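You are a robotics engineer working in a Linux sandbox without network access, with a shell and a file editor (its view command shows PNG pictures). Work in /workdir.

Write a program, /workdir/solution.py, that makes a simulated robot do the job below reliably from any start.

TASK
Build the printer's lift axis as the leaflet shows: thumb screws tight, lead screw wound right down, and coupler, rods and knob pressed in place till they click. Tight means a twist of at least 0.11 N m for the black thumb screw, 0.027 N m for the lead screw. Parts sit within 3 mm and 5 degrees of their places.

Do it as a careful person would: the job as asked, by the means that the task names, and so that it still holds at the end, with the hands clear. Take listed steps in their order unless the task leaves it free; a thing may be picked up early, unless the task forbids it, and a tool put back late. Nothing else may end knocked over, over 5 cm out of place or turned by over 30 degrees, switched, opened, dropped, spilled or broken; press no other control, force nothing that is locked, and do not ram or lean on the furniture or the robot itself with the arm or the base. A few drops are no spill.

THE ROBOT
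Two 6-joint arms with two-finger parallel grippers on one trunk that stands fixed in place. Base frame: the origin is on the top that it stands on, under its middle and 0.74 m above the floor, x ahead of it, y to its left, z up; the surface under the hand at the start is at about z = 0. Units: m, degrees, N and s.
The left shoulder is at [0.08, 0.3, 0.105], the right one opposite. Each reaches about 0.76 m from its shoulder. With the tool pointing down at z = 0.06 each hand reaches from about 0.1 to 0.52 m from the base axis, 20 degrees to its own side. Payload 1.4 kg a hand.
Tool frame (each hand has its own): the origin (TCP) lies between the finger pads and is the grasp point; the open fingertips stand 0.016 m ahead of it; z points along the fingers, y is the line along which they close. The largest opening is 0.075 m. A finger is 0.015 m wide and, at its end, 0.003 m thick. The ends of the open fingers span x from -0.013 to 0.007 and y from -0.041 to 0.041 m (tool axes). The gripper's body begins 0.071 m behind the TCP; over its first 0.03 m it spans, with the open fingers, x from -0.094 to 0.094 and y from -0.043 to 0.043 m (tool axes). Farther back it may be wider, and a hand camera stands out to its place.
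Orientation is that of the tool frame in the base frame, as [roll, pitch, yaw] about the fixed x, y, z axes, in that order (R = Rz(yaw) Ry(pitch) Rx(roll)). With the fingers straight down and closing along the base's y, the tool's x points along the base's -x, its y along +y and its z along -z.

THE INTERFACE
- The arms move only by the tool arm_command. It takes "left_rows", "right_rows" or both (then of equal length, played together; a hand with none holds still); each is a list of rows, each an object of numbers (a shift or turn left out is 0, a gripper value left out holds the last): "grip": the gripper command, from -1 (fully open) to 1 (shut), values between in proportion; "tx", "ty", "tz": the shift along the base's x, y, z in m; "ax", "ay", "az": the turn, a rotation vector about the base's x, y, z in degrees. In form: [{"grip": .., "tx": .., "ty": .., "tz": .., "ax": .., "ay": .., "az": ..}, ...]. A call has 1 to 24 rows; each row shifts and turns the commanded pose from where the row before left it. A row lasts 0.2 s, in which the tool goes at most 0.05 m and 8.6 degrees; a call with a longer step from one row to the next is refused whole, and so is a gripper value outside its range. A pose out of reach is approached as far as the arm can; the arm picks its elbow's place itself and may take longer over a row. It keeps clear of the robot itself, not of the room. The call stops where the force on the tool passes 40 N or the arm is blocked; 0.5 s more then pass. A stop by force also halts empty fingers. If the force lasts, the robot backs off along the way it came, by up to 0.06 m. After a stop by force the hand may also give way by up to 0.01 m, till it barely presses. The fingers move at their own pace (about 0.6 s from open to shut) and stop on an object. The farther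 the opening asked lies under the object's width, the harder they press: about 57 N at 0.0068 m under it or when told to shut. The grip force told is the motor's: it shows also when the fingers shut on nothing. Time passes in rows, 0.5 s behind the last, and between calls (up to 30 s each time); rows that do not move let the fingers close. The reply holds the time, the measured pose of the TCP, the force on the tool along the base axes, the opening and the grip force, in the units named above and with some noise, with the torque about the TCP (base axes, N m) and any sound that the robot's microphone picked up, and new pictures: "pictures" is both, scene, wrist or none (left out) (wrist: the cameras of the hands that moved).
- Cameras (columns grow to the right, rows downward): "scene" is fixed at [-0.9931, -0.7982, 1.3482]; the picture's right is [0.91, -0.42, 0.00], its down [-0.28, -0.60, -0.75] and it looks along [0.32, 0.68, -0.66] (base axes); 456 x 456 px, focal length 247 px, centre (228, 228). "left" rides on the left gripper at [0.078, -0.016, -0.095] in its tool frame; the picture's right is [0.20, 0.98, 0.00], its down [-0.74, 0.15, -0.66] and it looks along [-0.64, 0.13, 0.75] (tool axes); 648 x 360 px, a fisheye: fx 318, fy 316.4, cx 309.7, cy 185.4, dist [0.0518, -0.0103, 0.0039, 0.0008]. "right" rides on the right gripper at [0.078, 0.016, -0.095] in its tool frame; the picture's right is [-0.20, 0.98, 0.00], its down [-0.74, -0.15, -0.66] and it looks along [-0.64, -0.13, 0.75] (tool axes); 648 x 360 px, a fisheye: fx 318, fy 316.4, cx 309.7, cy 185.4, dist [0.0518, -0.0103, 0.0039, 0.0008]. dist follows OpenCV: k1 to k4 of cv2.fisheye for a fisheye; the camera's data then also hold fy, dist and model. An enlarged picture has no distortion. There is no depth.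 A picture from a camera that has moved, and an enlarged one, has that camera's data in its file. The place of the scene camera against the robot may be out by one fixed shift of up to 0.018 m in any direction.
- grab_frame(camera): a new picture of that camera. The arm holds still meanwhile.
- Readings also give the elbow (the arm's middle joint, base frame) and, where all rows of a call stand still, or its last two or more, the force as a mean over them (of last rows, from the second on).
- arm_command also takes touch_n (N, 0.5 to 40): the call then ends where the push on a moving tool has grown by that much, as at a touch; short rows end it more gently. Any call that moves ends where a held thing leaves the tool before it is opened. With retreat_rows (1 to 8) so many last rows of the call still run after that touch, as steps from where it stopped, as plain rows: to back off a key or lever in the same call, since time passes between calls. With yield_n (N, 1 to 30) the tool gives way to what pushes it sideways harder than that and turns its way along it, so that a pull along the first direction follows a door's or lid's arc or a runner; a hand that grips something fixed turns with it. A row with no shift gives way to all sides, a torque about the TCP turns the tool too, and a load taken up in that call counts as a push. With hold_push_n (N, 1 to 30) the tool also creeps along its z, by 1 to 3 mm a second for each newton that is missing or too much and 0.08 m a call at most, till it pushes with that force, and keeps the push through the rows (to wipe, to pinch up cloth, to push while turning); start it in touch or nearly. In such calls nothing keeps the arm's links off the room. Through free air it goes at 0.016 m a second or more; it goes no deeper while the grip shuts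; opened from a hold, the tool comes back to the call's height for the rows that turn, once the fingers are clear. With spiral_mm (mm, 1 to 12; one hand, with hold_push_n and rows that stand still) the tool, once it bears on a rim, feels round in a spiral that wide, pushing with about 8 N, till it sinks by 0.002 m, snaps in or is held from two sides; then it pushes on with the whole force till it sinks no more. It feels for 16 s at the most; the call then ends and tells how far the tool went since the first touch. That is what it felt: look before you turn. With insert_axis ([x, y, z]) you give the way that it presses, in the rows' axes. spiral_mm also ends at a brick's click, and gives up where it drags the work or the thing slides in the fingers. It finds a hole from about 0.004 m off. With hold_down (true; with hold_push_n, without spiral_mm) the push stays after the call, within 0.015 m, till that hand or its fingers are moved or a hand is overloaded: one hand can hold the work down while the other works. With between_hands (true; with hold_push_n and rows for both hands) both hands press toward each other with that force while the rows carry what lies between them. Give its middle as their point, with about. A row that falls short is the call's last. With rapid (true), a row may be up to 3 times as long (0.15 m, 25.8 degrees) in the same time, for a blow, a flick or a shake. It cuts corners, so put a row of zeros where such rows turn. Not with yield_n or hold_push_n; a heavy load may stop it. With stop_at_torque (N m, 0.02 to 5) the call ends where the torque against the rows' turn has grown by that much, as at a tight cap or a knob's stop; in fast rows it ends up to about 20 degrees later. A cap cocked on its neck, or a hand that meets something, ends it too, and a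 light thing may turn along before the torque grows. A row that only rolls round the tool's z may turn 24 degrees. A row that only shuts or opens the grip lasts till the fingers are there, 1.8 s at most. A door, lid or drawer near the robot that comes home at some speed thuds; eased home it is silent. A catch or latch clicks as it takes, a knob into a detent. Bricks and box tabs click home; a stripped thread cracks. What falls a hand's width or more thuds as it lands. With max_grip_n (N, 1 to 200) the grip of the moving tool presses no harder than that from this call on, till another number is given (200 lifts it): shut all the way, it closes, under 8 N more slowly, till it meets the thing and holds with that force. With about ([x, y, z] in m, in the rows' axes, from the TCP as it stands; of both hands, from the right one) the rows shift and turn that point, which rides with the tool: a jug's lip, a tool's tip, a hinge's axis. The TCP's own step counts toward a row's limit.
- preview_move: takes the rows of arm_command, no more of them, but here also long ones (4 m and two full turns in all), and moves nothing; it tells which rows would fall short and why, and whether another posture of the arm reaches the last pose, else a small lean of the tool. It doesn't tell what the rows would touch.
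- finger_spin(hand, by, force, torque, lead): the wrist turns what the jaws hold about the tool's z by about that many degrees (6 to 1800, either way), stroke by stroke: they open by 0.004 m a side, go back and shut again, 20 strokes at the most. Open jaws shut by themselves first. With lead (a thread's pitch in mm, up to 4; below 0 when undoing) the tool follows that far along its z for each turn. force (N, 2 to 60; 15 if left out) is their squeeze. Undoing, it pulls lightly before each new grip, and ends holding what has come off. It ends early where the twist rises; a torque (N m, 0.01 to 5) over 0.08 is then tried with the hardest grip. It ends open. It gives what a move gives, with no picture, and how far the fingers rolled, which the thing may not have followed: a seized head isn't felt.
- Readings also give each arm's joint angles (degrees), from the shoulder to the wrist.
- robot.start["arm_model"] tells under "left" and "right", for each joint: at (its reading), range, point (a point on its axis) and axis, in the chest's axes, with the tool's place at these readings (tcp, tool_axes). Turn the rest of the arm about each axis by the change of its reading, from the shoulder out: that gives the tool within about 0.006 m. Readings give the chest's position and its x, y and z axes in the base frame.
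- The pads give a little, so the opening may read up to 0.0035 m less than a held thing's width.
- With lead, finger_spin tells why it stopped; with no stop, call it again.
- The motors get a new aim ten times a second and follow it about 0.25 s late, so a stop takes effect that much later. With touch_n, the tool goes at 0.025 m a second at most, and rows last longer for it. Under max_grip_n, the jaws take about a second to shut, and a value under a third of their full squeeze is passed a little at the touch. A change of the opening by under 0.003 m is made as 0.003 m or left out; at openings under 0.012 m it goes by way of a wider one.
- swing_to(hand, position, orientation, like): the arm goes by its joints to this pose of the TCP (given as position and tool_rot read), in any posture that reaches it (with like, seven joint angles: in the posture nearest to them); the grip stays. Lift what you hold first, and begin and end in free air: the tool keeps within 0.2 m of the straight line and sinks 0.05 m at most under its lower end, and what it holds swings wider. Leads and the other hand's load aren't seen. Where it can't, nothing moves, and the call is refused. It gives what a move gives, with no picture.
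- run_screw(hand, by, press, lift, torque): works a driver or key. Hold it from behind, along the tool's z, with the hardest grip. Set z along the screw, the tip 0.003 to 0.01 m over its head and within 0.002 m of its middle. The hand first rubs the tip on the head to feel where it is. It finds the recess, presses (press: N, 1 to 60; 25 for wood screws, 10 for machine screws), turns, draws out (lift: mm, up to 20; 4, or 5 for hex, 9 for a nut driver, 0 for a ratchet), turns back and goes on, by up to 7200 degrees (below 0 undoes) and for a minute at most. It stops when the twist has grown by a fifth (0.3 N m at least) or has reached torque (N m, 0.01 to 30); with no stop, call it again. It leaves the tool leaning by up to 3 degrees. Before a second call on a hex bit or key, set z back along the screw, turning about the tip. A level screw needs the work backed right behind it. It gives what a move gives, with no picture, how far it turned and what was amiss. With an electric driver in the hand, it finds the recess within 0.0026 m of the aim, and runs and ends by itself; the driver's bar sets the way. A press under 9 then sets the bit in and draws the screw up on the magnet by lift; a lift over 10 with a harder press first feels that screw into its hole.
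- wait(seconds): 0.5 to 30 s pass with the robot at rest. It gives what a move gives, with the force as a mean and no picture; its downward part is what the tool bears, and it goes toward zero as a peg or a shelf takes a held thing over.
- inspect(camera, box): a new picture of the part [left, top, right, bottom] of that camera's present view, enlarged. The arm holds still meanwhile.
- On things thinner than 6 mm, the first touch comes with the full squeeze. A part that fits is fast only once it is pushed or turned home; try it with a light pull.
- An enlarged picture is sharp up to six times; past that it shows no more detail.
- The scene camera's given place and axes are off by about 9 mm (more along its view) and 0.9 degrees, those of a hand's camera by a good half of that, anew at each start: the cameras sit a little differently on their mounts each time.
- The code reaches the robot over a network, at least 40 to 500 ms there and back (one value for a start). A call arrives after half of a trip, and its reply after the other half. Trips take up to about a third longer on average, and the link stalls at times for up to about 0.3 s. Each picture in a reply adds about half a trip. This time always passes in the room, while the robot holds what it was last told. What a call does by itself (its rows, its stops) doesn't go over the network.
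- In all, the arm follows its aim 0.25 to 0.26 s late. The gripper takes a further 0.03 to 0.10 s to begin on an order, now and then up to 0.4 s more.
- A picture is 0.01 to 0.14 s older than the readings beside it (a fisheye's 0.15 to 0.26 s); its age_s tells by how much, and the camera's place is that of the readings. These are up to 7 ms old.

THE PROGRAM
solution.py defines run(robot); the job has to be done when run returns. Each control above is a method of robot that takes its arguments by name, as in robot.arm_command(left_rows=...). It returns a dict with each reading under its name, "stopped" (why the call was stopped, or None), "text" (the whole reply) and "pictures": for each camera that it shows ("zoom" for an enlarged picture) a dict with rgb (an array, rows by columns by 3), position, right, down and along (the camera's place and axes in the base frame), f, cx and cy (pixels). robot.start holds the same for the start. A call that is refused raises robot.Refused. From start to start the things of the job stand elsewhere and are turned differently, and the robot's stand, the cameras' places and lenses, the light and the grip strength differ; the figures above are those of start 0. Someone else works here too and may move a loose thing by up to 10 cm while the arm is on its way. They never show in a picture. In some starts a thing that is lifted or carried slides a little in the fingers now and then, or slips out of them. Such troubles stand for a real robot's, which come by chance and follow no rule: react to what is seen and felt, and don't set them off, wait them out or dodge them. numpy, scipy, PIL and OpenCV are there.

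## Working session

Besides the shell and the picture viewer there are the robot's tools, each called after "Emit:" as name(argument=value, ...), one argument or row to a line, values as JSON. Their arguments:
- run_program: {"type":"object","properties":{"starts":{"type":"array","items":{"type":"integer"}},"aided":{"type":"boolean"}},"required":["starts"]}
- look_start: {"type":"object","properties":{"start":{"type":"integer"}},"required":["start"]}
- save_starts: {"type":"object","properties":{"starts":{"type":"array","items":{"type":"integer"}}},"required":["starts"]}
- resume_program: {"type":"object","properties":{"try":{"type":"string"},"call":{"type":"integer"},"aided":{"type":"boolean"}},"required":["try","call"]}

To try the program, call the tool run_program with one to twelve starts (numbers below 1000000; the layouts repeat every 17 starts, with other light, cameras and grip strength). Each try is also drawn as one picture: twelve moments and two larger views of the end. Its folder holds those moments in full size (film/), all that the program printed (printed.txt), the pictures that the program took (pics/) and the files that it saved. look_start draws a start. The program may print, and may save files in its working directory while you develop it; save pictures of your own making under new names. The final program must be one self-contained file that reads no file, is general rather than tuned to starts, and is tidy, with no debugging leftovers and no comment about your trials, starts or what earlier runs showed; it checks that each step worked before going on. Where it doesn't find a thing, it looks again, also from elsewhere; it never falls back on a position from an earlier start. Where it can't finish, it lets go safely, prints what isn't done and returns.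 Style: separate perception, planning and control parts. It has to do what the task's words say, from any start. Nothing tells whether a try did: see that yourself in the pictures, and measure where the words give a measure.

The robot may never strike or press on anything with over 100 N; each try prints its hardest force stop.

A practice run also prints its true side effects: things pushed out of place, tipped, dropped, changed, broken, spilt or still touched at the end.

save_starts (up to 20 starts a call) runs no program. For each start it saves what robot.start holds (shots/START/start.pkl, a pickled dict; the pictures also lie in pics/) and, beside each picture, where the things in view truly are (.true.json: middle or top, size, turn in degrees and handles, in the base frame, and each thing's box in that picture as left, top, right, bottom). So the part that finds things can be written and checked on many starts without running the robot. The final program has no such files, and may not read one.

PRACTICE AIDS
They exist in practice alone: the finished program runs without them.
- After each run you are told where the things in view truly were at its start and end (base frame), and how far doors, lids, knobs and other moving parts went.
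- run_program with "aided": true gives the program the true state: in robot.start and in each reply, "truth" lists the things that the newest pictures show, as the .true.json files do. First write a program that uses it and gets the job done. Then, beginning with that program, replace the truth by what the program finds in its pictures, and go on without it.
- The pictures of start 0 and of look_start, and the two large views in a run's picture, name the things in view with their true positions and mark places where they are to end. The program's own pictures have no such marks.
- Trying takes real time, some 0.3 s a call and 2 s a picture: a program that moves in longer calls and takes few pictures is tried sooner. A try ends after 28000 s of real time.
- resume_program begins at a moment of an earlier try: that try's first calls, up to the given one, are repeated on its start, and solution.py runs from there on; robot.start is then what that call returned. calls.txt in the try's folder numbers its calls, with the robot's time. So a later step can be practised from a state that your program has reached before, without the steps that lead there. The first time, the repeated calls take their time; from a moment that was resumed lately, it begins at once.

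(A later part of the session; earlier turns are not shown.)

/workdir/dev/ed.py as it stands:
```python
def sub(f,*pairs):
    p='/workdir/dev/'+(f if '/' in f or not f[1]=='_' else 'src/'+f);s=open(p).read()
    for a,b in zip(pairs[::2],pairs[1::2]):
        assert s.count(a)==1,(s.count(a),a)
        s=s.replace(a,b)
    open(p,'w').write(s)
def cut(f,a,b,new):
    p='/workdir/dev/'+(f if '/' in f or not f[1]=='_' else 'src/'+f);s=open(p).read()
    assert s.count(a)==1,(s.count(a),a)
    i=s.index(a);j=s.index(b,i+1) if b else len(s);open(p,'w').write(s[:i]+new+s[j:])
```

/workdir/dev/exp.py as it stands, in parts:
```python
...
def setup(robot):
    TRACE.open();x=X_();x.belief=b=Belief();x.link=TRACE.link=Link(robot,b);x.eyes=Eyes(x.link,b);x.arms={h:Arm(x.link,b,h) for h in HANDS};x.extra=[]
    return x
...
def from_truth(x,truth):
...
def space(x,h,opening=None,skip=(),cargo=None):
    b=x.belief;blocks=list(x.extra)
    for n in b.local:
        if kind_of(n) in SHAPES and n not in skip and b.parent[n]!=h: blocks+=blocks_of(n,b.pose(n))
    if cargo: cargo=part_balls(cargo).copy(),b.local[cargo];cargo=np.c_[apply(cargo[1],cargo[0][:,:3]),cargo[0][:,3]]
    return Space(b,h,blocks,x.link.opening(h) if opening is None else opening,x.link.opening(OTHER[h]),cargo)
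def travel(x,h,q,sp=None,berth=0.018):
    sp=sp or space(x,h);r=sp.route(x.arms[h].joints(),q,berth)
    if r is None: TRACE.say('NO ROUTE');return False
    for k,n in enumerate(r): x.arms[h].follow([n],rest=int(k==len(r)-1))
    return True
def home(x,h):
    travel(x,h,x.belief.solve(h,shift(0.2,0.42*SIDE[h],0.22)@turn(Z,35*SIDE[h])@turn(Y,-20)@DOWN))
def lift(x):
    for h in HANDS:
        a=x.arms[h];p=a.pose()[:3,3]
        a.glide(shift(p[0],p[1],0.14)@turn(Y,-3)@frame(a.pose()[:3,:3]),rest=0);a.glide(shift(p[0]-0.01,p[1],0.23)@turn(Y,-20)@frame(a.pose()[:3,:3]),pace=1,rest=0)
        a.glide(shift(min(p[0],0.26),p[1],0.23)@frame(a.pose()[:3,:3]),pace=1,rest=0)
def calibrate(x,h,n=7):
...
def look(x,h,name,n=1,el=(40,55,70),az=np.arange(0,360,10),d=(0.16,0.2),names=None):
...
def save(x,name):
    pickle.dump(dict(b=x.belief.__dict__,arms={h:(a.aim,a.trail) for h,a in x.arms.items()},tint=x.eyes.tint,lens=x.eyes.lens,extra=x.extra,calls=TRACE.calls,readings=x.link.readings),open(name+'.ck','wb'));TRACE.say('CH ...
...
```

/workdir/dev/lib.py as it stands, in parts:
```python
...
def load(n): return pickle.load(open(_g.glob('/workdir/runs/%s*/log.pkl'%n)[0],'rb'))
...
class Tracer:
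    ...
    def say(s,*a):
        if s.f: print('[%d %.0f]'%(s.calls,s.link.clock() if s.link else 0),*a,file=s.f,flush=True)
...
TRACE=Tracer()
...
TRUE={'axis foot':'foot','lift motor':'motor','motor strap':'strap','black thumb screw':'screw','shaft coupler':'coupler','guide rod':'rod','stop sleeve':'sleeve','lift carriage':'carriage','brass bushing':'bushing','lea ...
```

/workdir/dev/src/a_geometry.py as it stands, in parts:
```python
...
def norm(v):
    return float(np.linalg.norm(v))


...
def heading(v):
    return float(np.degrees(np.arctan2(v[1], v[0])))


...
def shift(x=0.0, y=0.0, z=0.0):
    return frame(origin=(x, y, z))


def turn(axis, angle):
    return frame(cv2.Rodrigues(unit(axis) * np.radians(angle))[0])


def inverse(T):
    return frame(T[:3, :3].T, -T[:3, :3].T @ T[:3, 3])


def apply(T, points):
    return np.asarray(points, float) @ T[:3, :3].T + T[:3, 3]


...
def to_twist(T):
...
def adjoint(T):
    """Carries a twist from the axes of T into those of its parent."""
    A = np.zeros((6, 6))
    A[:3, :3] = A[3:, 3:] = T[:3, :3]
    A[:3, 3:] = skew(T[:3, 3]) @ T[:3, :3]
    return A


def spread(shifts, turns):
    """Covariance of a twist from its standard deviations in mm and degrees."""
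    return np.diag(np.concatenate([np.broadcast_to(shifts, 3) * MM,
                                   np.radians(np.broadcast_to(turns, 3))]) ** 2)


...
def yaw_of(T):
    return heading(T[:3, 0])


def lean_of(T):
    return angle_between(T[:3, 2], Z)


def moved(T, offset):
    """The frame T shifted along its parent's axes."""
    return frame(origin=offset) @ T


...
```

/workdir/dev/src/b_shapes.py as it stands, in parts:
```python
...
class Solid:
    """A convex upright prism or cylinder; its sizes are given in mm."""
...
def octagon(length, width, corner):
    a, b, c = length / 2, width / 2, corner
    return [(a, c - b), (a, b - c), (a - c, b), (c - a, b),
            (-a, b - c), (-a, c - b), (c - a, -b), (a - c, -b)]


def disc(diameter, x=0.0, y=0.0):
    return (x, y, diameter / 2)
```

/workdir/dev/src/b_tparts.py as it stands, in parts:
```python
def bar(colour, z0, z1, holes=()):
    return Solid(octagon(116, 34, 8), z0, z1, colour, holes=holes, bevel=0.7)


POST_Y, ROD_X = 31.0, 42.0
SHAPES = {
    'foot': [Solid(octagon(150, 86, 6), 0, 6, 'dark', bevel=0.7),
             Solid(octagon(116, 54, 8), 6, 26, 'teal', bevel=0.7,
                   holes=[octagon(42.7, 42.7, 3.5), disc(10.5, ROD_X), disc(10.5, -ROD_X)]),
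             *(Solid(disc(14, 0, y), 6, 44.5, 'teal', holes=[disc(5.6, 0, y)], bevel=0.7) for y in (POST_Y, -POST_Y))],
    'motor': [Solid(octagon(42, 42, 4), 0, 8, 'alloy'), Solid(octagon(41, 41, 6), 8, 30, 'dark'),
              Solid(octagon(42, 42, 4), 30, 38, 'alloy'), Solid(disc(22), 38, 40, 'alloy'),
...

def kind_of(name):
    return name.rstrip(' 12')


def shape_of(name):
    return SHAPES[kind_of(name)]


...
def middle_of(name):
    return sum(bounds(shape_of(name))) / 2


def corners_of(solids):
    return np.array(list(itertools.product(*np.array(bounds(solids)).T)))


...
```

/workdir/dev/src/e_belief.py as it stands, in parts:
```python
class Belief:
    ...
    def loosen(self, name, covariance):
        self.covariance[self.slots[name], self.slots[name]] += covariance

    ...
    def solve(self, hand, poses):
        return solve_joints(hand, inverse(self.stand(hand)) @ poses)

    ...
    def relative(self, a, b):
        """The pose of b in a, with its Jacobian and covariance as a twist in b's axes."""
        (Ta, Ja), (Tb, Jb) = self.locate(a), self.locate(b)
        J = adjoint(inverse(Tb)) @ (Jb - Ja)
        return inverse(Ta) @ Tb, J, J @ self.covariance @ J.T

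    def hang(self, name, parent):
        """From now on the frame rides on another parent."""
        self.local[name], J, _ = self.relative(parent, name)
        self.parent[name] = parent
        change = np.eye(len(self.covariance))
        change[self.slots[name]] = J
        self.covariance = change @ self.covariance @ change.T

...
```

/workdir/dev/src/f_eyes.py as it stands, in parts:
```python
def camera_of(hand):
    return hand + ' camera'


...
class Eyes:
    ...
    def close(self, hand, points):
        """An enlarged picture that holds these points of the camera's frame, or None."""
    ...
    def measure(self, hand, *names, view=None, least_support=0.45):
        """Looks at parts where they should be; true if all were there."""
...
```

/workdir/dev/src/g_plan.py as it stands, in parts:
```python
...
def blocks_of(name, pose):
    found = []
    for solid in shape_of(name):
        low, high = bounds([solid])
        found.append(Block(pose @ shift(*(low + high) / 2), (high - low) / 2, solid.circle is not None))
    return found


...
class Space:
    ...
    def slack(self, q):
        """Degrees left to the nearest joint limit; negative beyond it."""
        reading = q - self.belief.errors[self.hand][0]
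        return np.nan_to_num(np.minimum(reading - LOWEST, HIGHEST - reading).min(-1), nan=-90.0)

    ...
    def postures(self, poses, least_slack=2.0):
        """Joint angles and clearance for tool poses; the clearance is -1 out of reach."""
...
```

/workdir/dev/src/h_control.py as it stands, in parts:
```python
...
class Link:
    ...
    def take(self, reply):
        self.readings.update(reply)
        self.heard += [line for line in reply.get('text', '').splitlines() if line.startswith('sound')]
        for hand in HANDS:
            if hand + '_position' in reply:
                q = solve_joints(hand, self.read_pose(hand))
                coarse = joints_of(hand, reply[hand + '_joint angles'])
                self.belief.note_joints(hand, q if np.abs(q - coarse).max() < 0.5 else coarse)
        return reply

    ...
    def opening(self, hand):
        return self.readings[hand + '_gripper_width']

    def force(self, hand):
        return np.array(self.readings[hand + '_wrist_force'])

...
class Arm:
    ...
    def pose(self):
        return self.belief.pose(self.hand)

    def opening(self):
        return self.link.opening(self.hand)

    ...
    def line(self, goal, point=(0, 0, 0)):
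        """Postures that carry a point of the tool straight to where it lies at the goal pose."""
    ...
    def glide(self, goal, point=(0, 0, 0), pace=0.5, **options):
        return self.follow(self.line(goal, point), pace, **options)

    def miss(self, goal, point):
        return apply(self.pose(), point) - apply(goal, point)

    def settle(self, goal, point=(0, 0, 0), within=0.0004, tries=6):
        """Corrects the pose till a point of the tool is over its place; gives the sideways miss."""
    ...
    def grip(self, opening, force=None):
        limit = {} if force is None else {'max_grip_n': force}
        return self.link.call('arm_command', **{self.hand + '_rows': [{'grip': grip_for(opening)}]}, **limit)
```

View /tmp/a.png

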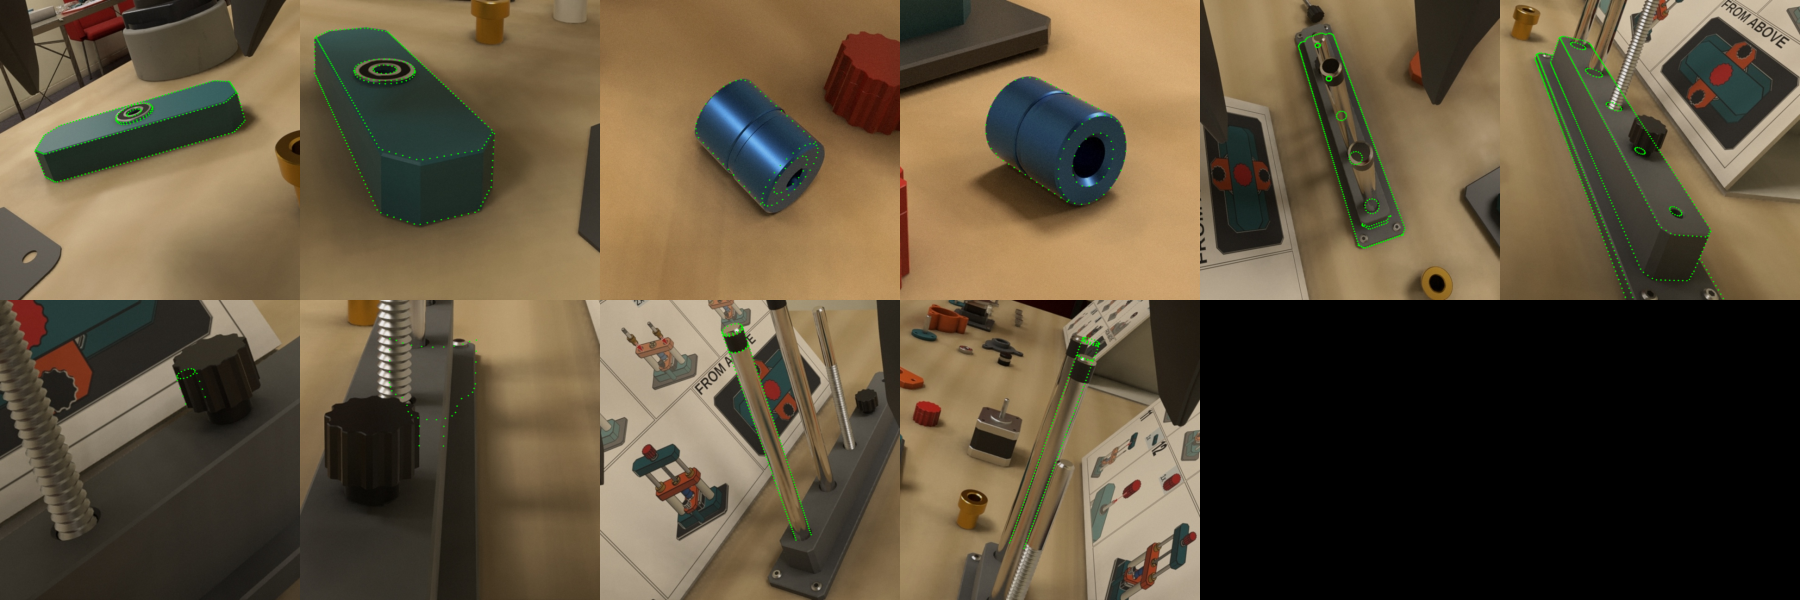

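```bash
cd /workdir/dev; python3 - <<'E'
from ed import *
cut('b_tparts.py',"    'motor': [","}\n\n\ndef kind_of",'''    'motor': [Solid(octagon(42, 42, 4), 0, 8.5, 'alloy'), Solid(octagon(41.8, 41.8, 6), 8.5, 29.6, 'dark'),
              Solid(octagon(42, 42, 4), 29.6, 38, 'alloy',
                    holes=[disc(3, x, y) for x in (-15.5, 15.5) for y in (-15.5, 15.5)]),
              Solid(disc(22.3), 38, 40, 'alloy'), Solid(disc(5), 40, 60, 'steel')],
    'strap': [Solid(octagon(34, 78, 7), 0, 8.2, 'orange', bevel=0.7,
                    holes=[disc(22.4), disc(5.2, 0, POST_Y), disc(5.2, 0, -POST_Y)])],
    'screw': [Solid(disc(4.8), 0, 16, 'steel'), Solid(disc(9.8), 16, 21, 'dark'), Solid(disc(16.7), 21, 32, 'dark')],
    'coupler': [Solid(disc(19), 0, 25, 'blue', bevel=0.8, holes=[disc(8.8)], under=[disc(5.6)])],
    'rod': [Solid(disc(10), 0, 159.7, 'steel'), Solid(disc(10.05), 159.7, 168.8, 'dark'),
            Solid(disc(9.5), 168.8, 170, 'steel')],
    'sleeve': [Solid(disc(20), 0, 60, 'white', holes=[disc(11.8)], under=[disc(11.8)])],
    'carriage': [bar('orange', 0, 16, [disc(14.9, ROD_X), disc(14.9, -ROD_X)]),
                 Solid(disc(21.5), 16, 20.2, 'gold', holes=[disc(10.3)])],
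    'bushing': [Solid(disc(14.8), 0, 15, 'gold'), Solid(disc(21), 15, 24, 'gold', holes=[disc(11.7)])],
    'lead screw': [Solid(disc(8), 0, 135, 'steel')],
    'top block': [bar('teal', 0, 18), Solid(disc(22), 18, 19, 'steel', holes=[disc(8.5)])],
    'knob': [Solid(disc(25.6), 0, 17, 'red')],
    'stand': [Solid(octagon(220, 42, 4), 0, 4.5, 'dark'),
              Solid(octagon(196, 25, 4), 4.5, 25.5, 'dark',
                    holes=[disc(11.5, 84), disc(11.5, 42), disc(9.3), disc(5.4, -42), disc(5.4, -84)])],
''')
sub('h_control.py',"        self.heard += [line for line in reply.get('text', '').splitlines() if line.startswith('sound')]\n","")
E
cat > src/g_tgrasp.py <<'E'


PINCH = np.array([-1.0, 0.0, 9.0]) * MM


class Hold:
    """How a part is taken: its width, the heights of the pinch (best first), its order of symmetry
    (0 for round) and the tilts of the hand from its axis; sizes in mm."""

    def __init__(self, width, heights, symmetry, tilts, mass=0.02):
        self.width, self.heights, self.symmetry = width * MM, np.array(heights) * MM, symmetry
        self.tilts, self.mass = tilts, mass

    def spins(self):
        count = self.symmetry or 24
        return np.array([turn(Z, 360 * k / count) for k in range(count)])

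    def grasps(self):
        """Tool poses in the part's frame, each with a cost."""
        return [(shift(z=height) @ turn(Y, -tilt) @ DOWN @ shift(*-PINCH), 0.25 * rank + (tilt / 30) ** 2)
                for rank, height in enumerate(self.heights) for tilt in self.tilts]


TILTS = (0, 10, -10, 20, -20, 30, -30, 38)
HOLDS = {
    'motor': Hold(42, (30, 32.5), 4, TILTS, mass=0.28),
    'strap': Hold(34, (8.6, 9.4), 2, TILTS),
    'screw': Hold(17, (27,), 0, (*TILTS, 50, 53, 56, -50, -53, -56)),
    'coupler': Hold(19, (15, 18), 0, (*TILTS, 50, 53, 56, -50, -53, -56)),
    'rod': Hold(10, (108, 116, 100, 125, 135), 0, (0, 10, 20, 25, 30, 35, 40), mass=0.1),
    'sleeve': Hold(20, (40, 30, 20, 12), 0, (0, 10, 20, 30, 40)),
    'carriage': Hold(34, (9.2, 10), 2, TILTS, mass=0.06),
    'bushing': Hold(21, (20.5,), 0, (0, 10, 20, 30, 40)),
    'lead screw': Hold(8, (105, 115, 95), 0, (0, 10, 20, 25, 30, 35, 40), mass=0.05),
    'top block': Hold(34, (9.5, 11), 2, TILTS, mass=0.06),
    'knob': Hold(26, (9.5, 11), 0, (0, 10, 20, 30, 38)),
}
BACK_OFF = 0.045


def station_costs(space, poses, rises, least_gap=0.0008, bare=None):
    """For tool poses at which a part is taken or left: how poor each is; inf where it can't be done.

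    The open hand must be able to back off, and the hand with the part to stand so much higher."""
    stops = [(space, poses), (space, poses @ shift(z=-0.015)), (space, poses @ shift(z=-BACK_OFF))]
    stops += [(bare or space, moved(poses, rise * Z)) for rise in rises]
    cost, alive = np.zeros(len(poses)), np.arange(len(poses))
    for where, stop in stops:
        q, gap = where.postures(stop[alive], 1.5)
        good = gap >= least_gap
        alive, q, gap = alive[good], q[good], gap[good]
        cost[alive] += 0.6 * np.exp(-gap / 0.003) + 0.5 * np.exp(-where.slack(q) / 4) + 0.1 * (q[:, 4] / 40) ** 2
    result = np.full(len(poses), np.inf)
    result[alive] = cost[alive]
    return result
E
cat >> exp.py <<'E'
def spaces(x,h,name,pose,opening):
    """room with the part at pose, and without it"""
    bare=space(x,h,opening,skip=(name,));bare.other=None;full=space(x,h,opening,skip=(name,));full.other=None;full.blocks=full.blocks+blocks_of(name,pose);return full,bare
def best_station(x,h,name,pose,grasps,rises,extra=0.012):
    H=HOLDS[kind_of(name)];S=H.spins();P=pose@S[None]@np.array([g for g,_ in grasps])[:,None]
    full,bare=spaces(x,h,name,pose,H.width+extra);flat=P.reshape(-1,4,4);c=np.full(len(flat),np.inf);ok=np.abs(flat[:,2,1])<0.06
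    c[ok]=station_costs(full,flat[ok],rises,bare=bare);c=c.reshape(P.shape[:2]);k=c.argmin(1)
    return c[np.arange(len(k)),k],S[k]
def plan(x,name,goal,rise0=(0.03,),rise1=(0.02,0.035),hands=HANDS,grasps=None):
    H=HOLDS[kind_of(name)];G=grasps or H.grasps();best=None
    for h in hands:
        c0,s0=best_station(x,h,name,x.belief.pose(name),G,rise0);c1,s1=best_station(x,h,name,goal,G,rise1,0.008)
        c=c0+c1+[g[1] for g in G];i=c.argmin()
        if np.isfinite(c[i]) and (best is None or c[i]<best[0]): best=(c[i],h,G[i][0],s0[i],s1[i])
        TRACE.say('plan',name,h,'picks',np.isfinite(c0).sum(),'places',np.isfinite(c1).sum(),'best %.2f'%c[i],'tilt %.0f'%(180-lean_of(G[i][0])),'z',apply(G[i][0],PINCH)[2].round(4))
    return best
def truth_of(x,name):
    p=apply(x.belief.pose(name),middle_of(name));c=[t for t in TRACE.truth if TRUE.get(t['name'])==kind_of(name)]
    if not c: return None
    t=min(c,key=lambda t:norm(t['centre']-p));return (t['centre'],t['yaw'],t['tilt'],'est',p.round(4).tolist(),round(yaw_of(x.belief.pose(name)),1),round(lean_of(x.belief.pose(name)),1))
def respin(b,name,S):
    b.local[name]=b.local[name]@S;A=np.eye(len(b.covariance));A[b.slots[name],b.slots[name]]=adjoint(inverse(S));b.covariance=A@b.covariance@A.T
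def pick(x,h,name,G,S,rise=0.03,force=200,extra=0.014,measure=True):
    b=x.belief;a=x.arms[h];H=HOLDS[kind_of(name)];respin(b,name,S)
    if a.opening()<H.width+extra-0.002 or a.opening()>H.width+extra+0.004: a.grip(H.width+extra)
    yaw=yaw_of(b.pose(name));T=b.pose(name)@G
    assert travel(x,h,b.solve(h,T@shift(z=-BACK_OFF)))
    if measure: x.eyes.measure(h,name)
    T=b.pose(name)@G;a.glide(T@shift(z=-0.008),PINCH);a.glide(T,PINCH,pace=0.3);a.settle(T,PINCH,0.0007)
    r=a.grip(0,force);TRACE.say('gripped',name,'w',a.opening(),r[h+'_gripper_force'],'miss',(a.miss(T,PINCH)*1e3).round(1))
    b.hang(name,h);b.loosen(name,spread([0.7,1.5,0.5],[1,1,1.5 if H.symmetry else 0]));b.load[h]=H.mass
    a.glide(moved(a.pose(),rise*Z),pace=0.4)
    ok=x.eyes.measure(h,name);TRACE.say('in hand',name,ok,(to_twist(G@b.local[name])*[1e3,1e3,1e3,57.3,57.3,57.3]).round(1),'w',a.opening())
def tool_for(x,h,name,pose):
    b=x.belief
    if not HOLDS[kind_of(name)].symmetry:
        G=inverse(b.local[name]);want=heading((pose@x.G)[:3,1]);pose=pose@turn(Z,want-heading((pose@G)[:3,1]))
    return pose@inverse(b.local[name])
def hover(x,h,name,ref,rel,entry,G,look=None,tip=(0,0,0)):
    b=x.belief;a=x.arms[h];x.G=G
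    goal=lambda rise:tool_for(x,h,name,b.pose(ref)@rel@shift(z=rise))
    assert travel(x,h,b.solve(h,goal(entry+0.02)),space(x,h,cargo=name),0.015)
    b.loosen(name,spread(0.3,[0.5,0.5,0]))
    x.eyes.measure(h,*(look or [ref]));x.eyes.measure(h,name)
    pt=apply(b.local[name],tip);a.glide(goal(entry+0.004),pt);m=a.settle(goal(entry+0.002),pt)
    TRACE.say('hover',name,'miss %.2f'%(m*1e3),'sd',(np.sqrt(np.diag(b.relative(ref,name)[2]))[:3]*1e3).round(2),truth_of(x,name),truth_of(x,ref))
    return goal,pt
def state(x,h,name,ref,rel,tag=''):
    d=to_twist(inverse(rel)@x.belief.relative(ref,name)[0])*[1e3,1e3,1e3,57.3,57.3,57.3]
    TRACE.say(tag,name,'off',d[:5].round(1),'F',x.link.force(h),'M',x.link.readings[h+'_moment'],'w',x.link.opening(h),(truth_of(x,name) or [])[:3]);return d
def release(x,h,name,ref,extra=0.01,back=None):
    b=x.belief;a=x.arms[h];a.grip(HOLDS[kind_of(name)].width+extra);b.hang(name,ref);b.load[h]=0;b.loosen(name,spread(1,[1.5,1.5,1 if HOLDS[kind_of(name)].symmetry else 0]))
    a.glide(a.pose()@shift(z=-BACK_OFF) if back is None else moved(a.pose(),back))
def snap(x,h,name,tag):
    b=x.belief;T=b.relative(camera_of(h),name)[0];c=corners_of(shape_of(name));v=x.eyes.close(h,apply(T,c+0.012*np.sign(c-middle_of(name))))
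    if v is not None: cv2.imwrite(tag+'.jpg',v.rgb[::-1,::-1,::-1])
E
cat > ../solution.py <<'E'
import sys; sys.path.insert(0,'/workdir/dev')
from exp import *
def run(robot):
    x=setup(robot);b=x.belief;TRACE.truth=robot.start['truth']
    from_truth(x,robot.start['truth'])
    for n in list(b.local):
        if kind_of(n) in SHAPES and n!='foot': b.loosen(n,spread([2,2,0],[0,0,1]))
    lift(x);home(x,'left')
    calibrate(x,'right');look(x,'right','stand',2,d=(0.28,0.32));home(x,'right');calibrate(x,'left');save(x,'cal')
    for name,rel,entry in (('motor',shift(z=0.006),0.02),('strap',shift(z=0.044),0.002)):
        c,h,G,S0,S1=plan(x,name,b.pose('foot')@rel,rise1=(entry,entry+0.02));home(x,OTHER[h]);rel=rel@S1
        pick(x,h,name,G,S0);a=x.arms[h]
        goal,pt=hover(x,h,name,'foot',rel,entry,G);snap(x,h,name,name+'0')
        for z in (entry-0.004,0.0,-0.003):
            a.glide(goal(z),pt,pace=0.2);state(x,h,name,'foot',rel,'down %.3f'%z)
        release(x,h,name,'foot');x.eyes.measure(h,'foot',name);state(x,h,name,'foot',rel,'released');save(x,name)
E
```

```text
(no output)
```

Emit:
run_program(
  starts=[3],
  aided=true,
)

```text
start 3: the program crashed; ended at 127 s after 86 calls; force stops 0; side effects: none; picture: runs/011_start3/film.png
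truly, at the start (base frame, m): axis foot middle [0.283, -0.061, 0.023], turned -80.0 degrees; lift motor middle [0.391, 0.055, 0.03], turned -92.0 degrees; motor strap middle [0.255, 0.181, 0.004], turned -116.0 degrees; stop sleeve middle [0.231, -0.181, 0.03], turned -173.0 degrees; stop sleeve middle [0.191, 0.071, 0.03], turned -48.0 degrees; brass bushing middle [0.386, -0.072, 0.012], turned 156.0 degrees; lift carriage middle [0.284, -0.264, 0.01], turned -143.0 degrees; top block middle [0.067, -0.129, 0.009], turned -137.0 degrees; black thumb screw middle [0.412, -0.262, 0.026], turned 90.0 degrees; guide rod middle [0.412, -0.136, 0.09], turned 90.0 degrees; black thumb screw middle [0.406, -0.354, 0.009], turned -76.0 degrees; guide rod middle [0.412, -0.178, 0.09], turned 90.0 degrees; shaft coupler middle [0.268, 0.073, 0.01], turned 39.0 degrees; lead screw middle [0.412, -0.22, 0.073], turned 90.0 degrees; jog knob middle [0.318, 0.083, 0.009], turned 126.0 degrees; filament drive wheel middle [0.38, 0.372, 0.009], turned 90.0 degrees
truly, at the end (base frame, m): axis foot middle [0.283, -0.061, 0.023], turned -80.0 degrees; lift motor middle [0.283, -0.06, 0.038], turned -170.0 degrees; motor strap middle [0.255, 0.181, 0.004], turned -116.0 degrees; stop sleeve middle [0.231, -0.181, 0.03], turned -173.0 degrees; brass bushing middle [0.17, -0.144, 0.012], turned 88.0 degrees; stop sleeve middle [0.191, 0.071, 0.03], turned -48.0 degrees; brass bushing middle [0.386, -0.072, 0.012], turned 156.0 degrees; lift carriage middle [0.284, -0.264, 0.01], turned -143.0 degrees; top block middle [0.067, -0.129, 0.009], turned -137.0 degrees; black thumb screw middle [0.412, -0.262, 0.026], turned 90.0 degrees; guide rod middle [0.412, -0.136, 0.09],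 turned 90.0 degrees; black thumb screw middle [0.406, -0.354, 0.009], turned -76.0 degrees; guide rod middle [0.412, -0.178, 0.09], turned 90.0 degrees; shaft coupler middle [0.268, 0.073, 0.01], turned 39.0 degrees; lead screw middle [0.412, -0.22, 0.073], turned 90.0 degrees; jog knob middle [0.318, 0.083, 0.009], turned 126.0 degrees
Traceback (most recent call last):
  File "solution.py", line 11, in run
    c,h,G,S0,S1=plan(x,name,b.pose('foot')@rel,rise1=(entry,entry+0.02));home(x,OTHER[h]);rel=rel@S1
    ^^^^^^^^^^^
TypeError: cannot unpack non-iterable NoneType object
```

```bash
cd /workdir; cut -c1-250 runs/011_start3/log.txt
```

```text
[8 11] fit#0 right right sup 0.96 n 180 surprise 2.3  [ 2.4  3.  -5.7  0.3  0.5  0.1]
[11 13] fit#1 right foot sup 0.86 n 466 surprise 1.6  [-4.5  5.3  3.4  2.3 -0.   0.4]
[13 16] fit#2 right foot sup 0.87 n 471 surprise 1.6  [-1.4  3.3  4.   0.8  0.4 -0. ]
[15 18] fit#3 right foot sup 0.87 n 432 surprise 1.6  [ 1.5 -0.2  0.2  0.  -0.2 -0.1]
[17 20] fit#4 right foot sup 0.77 n 418 surprise 1.1  [-0.1  0.5  0.8 -0.1  0.1 -0.1]
[19 24] fit#5 right foot sup 0.78 n 448 surprise 1.8  [ 0.5 -1.2  0.1 -0.3 -0.2  0. ]
[22 31] fit#6 right foot sup 0.87 n 430 surprise 0.7  [-0.2  0.2 -0.1  0.   0.  -0.1]
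[24 34] fit#7 right foot sup 0.84 n 403 surprise 1.0  [-0.4 -0.2  0.2 -0.1  0.2  0.1]
[24 34] right errors [[-0.63, 0.11, -0.1, 3.71, -1.16, 0.06], [0.0, 0.05, 0.06, 0.41, 0.87, 0.2], [-0.17, -0.03, -0.03, -0.03, -0.04, -0.07], [-0.0, -0.0, 0.0, 0.0, 0.02, 0.01]] mount [ 0.0756  0.0125 -0.0877] sd [0.0011 0.0011 0.0006 0.0045 0.0026 0
[27 38] fit#8 right stand sup 0.55 n 159 surprise 1.1  [-0.6 -0.3 -0.8  0.1 -0.1 -0.5]
[30 46] fit#9 right stand sup 0.29 n 323 surprise 2.0 BAD [-1.9 -0.3 -0.3 -0.   0.2 -0.1]
[33 53] fit#10 left left sup 0.90 n 180 surprise 1.1  [ 2.5  2.   0.7 -0.1 -0.2 -0.3]
[36 56] fit#11 left foot sup 0.86 n 471 surprise 2.1  [ 3.8 -3.2  7.2 -2.8 -1.8  2.3]
[38 59] fit#12 left foot sup 0.76 n 454 surprise 1.2  [-0.7  1.7 -0.8 -0.2  0.4  0.1]
[40 62] fit#13 left foot sup 0.82 n 439 surprise 2.8  [ 1.1  1.3 -1.   0.3 -0.  -0.2]
[43 67] fit#14 left foot sup 0.86 n 442 surprise 0.8  [-0.2 -0.2  0.1  0.1  0.1  0. ]
[45 69] fit#15 left foot sup 0.90 n 398 surprise 2.1  [-0.3 -0.3  1.2  0.  -0.1 -0. ]
[48 77] fit#16 left foot sup 0.69 n 455 surprise 2.0  [-0.8 -0.5 -0.5 -0.4  0.1 -0.1]
[50 79] fit#17 left foot sup 0.89 n 392 surprise 2.2  [-0.2  0.1  0.8 -0.1  0.   0. ]
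[50 79] left errors [[-1.58, -0.01, 0.29, -2.11, -3.7, 1.17], [0.0, 0.06, 0.08, 0.22, 0.72, 0.2], [-0.12, -0.04, -0.01, -0.0, -0.04, -0.02], [-0.01, 0.04, 0.02, -0.04, 0.0, -0.01]] mount [ 0.0739 -0.0183 -0.0958] sd [0.001  0.001  0.0006 0.003  0.002
[50 79] CHECKPOINT cal 50
[50 79] plan motor left picks 16 places 14 best 0.94 tilt 0 z 0.03
[50 79] plan motor right picks 8 places 12 best 0.91 tilt 10 z 0.03
[57 95] fit#18 right motor sup 0.90 n 362 surprise 2.9  [ 1.5 -0.3 -3.4  0.3  0.3 -0.4]
[66 105] gripped motor w 0.0416 53.1 miss [1.9 2.5 4.1]
[68 107] fit#19 right motor sup 0.90 n 343 surprise 1.3  [-0.2 -2.  -0.  -0.2 -0.3 -0.3]
[68 107] in hand motor True [-3.1  0.  -4.1  0.3  0.3  0.1] w 0.0416
[71 111] fit#20 right foot sup 0.95 n 346 surprise 2.2  [-0.6  0.4  0.9  0.1  0.1 -0.1]
[72 111] fit#21 right motor sup 0.91 n 343 surprise 0.6  [-0.2  0.   0.2 -0.   0.  -0. ]
[79 119] hover motor miss 1.36 sd [0.34 0.32 0.27] ([0.283, -0.059, 0.06], -170.0, 0, 'est', [0.2833, -0.0602, 0.0583], 10.0, 0.4) ([0.283, -0.061, 0.023], -80.0, 0, 'est', [0.2827, -0.0611, 0.0225], -80.0, 0.1)
[81 121] down 0.016 motor off [-0.1  0.6 17.6  0.1 -0.1] F [ 0.1 -0.2 -0.7] M [-0.02, 0.03, -0.01] w 0.0416 ([0.283, -0.06, 0.056], -170.0, 0)
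[82 123] down 0.000 motor off [ 0.3 -0.1  0.5 -0.  -0.1] F [ 0.7  0.2 -1.4] M [-0.01, 0.01, 0.01] w 0.0416 ([0.283, -0.06, 0.039], -170.0, 0)
[83 124] down -0.003 motor off [ 0.2  0.2 -0.4 -0.   0. ] F [ 1.1 -0.5  3.1] M [0.02, 0.06, 0.05] w 0.0416 ([0.283, -0.06, 0.038], -170.0, 0)
[86 126] fit#22 right foot sup 0.89 n 391 surprise 1.0  [ 0.2  0.3 -0.1  0.1 -0.  -0. ]
[86 126] fit#23 right motor sup 0.76 n 253 surprise 2.6  [ 0.4  0.1  2.7 -0.3 -0.5 -0.1]
[86 126] released motor off [ 0.5  0.1 -0.4 -0.2 -0.5] F [ 0.6 -0.9 -0.4] M [0.03, 0.0, 0.03] w 0.0516 ([0.283, -0.06, 0.038], -170.0, 0)
[86 126] CHECKPOINT motor 86
[86 126] plan strap left picks 0 places 0 best inf tilt 0 z 0.0086
[86 126] plan strap right picks 0 places 0 best inf tilt 0 z 0.0086
```

```bash
cd /workdir; ls dev dev/src runs; wc -l dev/src/*.py dev/*.py; cat solution.py
```

```text
dev:
__pycache__
base0.py
dimfit.py
dims2.py
ed.py
errfit.py
errfit2.py
exp.py
fingfit.py
footfit.py
footposes.pkl
fv.py
ident.py
ident2.py
kin.py
lay.py
lib.py
ml.py
mont.py
src

dev/src:
a_geometry.py
b_shapes.py
b_tparts.py
c_robot.py
d_edges.py
e_belief.py
f_eyes.py
g_plan.py
g_tgrasp.py
h_control.py

runs:
002_start1
003_start0
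004_start0
005_start0
006_start8
007_start8
008_start13
008_start15
008_start3
008_start6
009_start0
009_start8
010_start3
010_start8
011_start3
   130 dev/src/a_geometry.py
   116 dev/src/b_shapes.py
    67 dev/src/b_tparts.py
   140 dev/src/c_robot.py
   259 dev/src/d_edges.py
   133 dev/src/e_belief.py
   119 dev/src/f_eyes.py
   156 dev/src/g_plan.py
    55 dev/src/g_tgrasp.py
   165 dev/src/h_control.py
    94 dev/base0.py
    31 dev/dimfit.py
    42 dev/dims2.py
    10 dev/ed.py
    36 dev/errfit.py
    34 dev/errfit2.py
   137 dev/exp.py
    47 dev/fingfit.py
    38 dev/footfit.py
    13 dev/fv.py
    19 dev/ident.py
    14 dev/ident2.py
    14 dev/kin.py
    24 dev/lay.py
    50 dev/lib.py
    13 dev/ml.py
    20 dev/mont.py
  1976 total
import sys; sys.path.insert(0,'/workdir/dev')
from exp import *
def run(robot):
    x=setup(robot);b=x.belief;TRACE.truth=robot.start['truth']
    from_truth(x,robot.start['truth'])
    for n in list(b.local):
        if kind_of(n) in SHAPES and n!='foot': b.loosen(n,spread([2,2,0],[0,0,1]))
    lift(x);home(x,'left')
    calibrate(x,'right');look(x,'right','stand',2,d=(0.28,0.32));home(x,'right');calibrate(x,'left');save(x,'cal')
    for name,rel,entry in (('motor',shift(z=0.006),0.02),('strap',shift(z=0.044),0.002)):
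        c,h,G,S0,S1=plan(x,name,b.pose('foot')@rel,rise1=(entry,entry+0.02));home(x,OTHER[h]);rel=rel@S1
        pick(x,h,name,G,S0);a=x.arms[h]
        goal,pt=hover(x,h,name,'foot',rel,entry,G);snap(x,h,name,name+'0')
        for z in (entry-0.004,0.0,-0.003):
            a.glide(goal(z),pt,pace=0.2);state(x,h,name,'foot',rel,'down %.3f'%z)
        release(x,h,name,'foot');x.eyes.measure(h,'foot',name);state(x,h,name,'foot',rel,'released');save(x,name)
```

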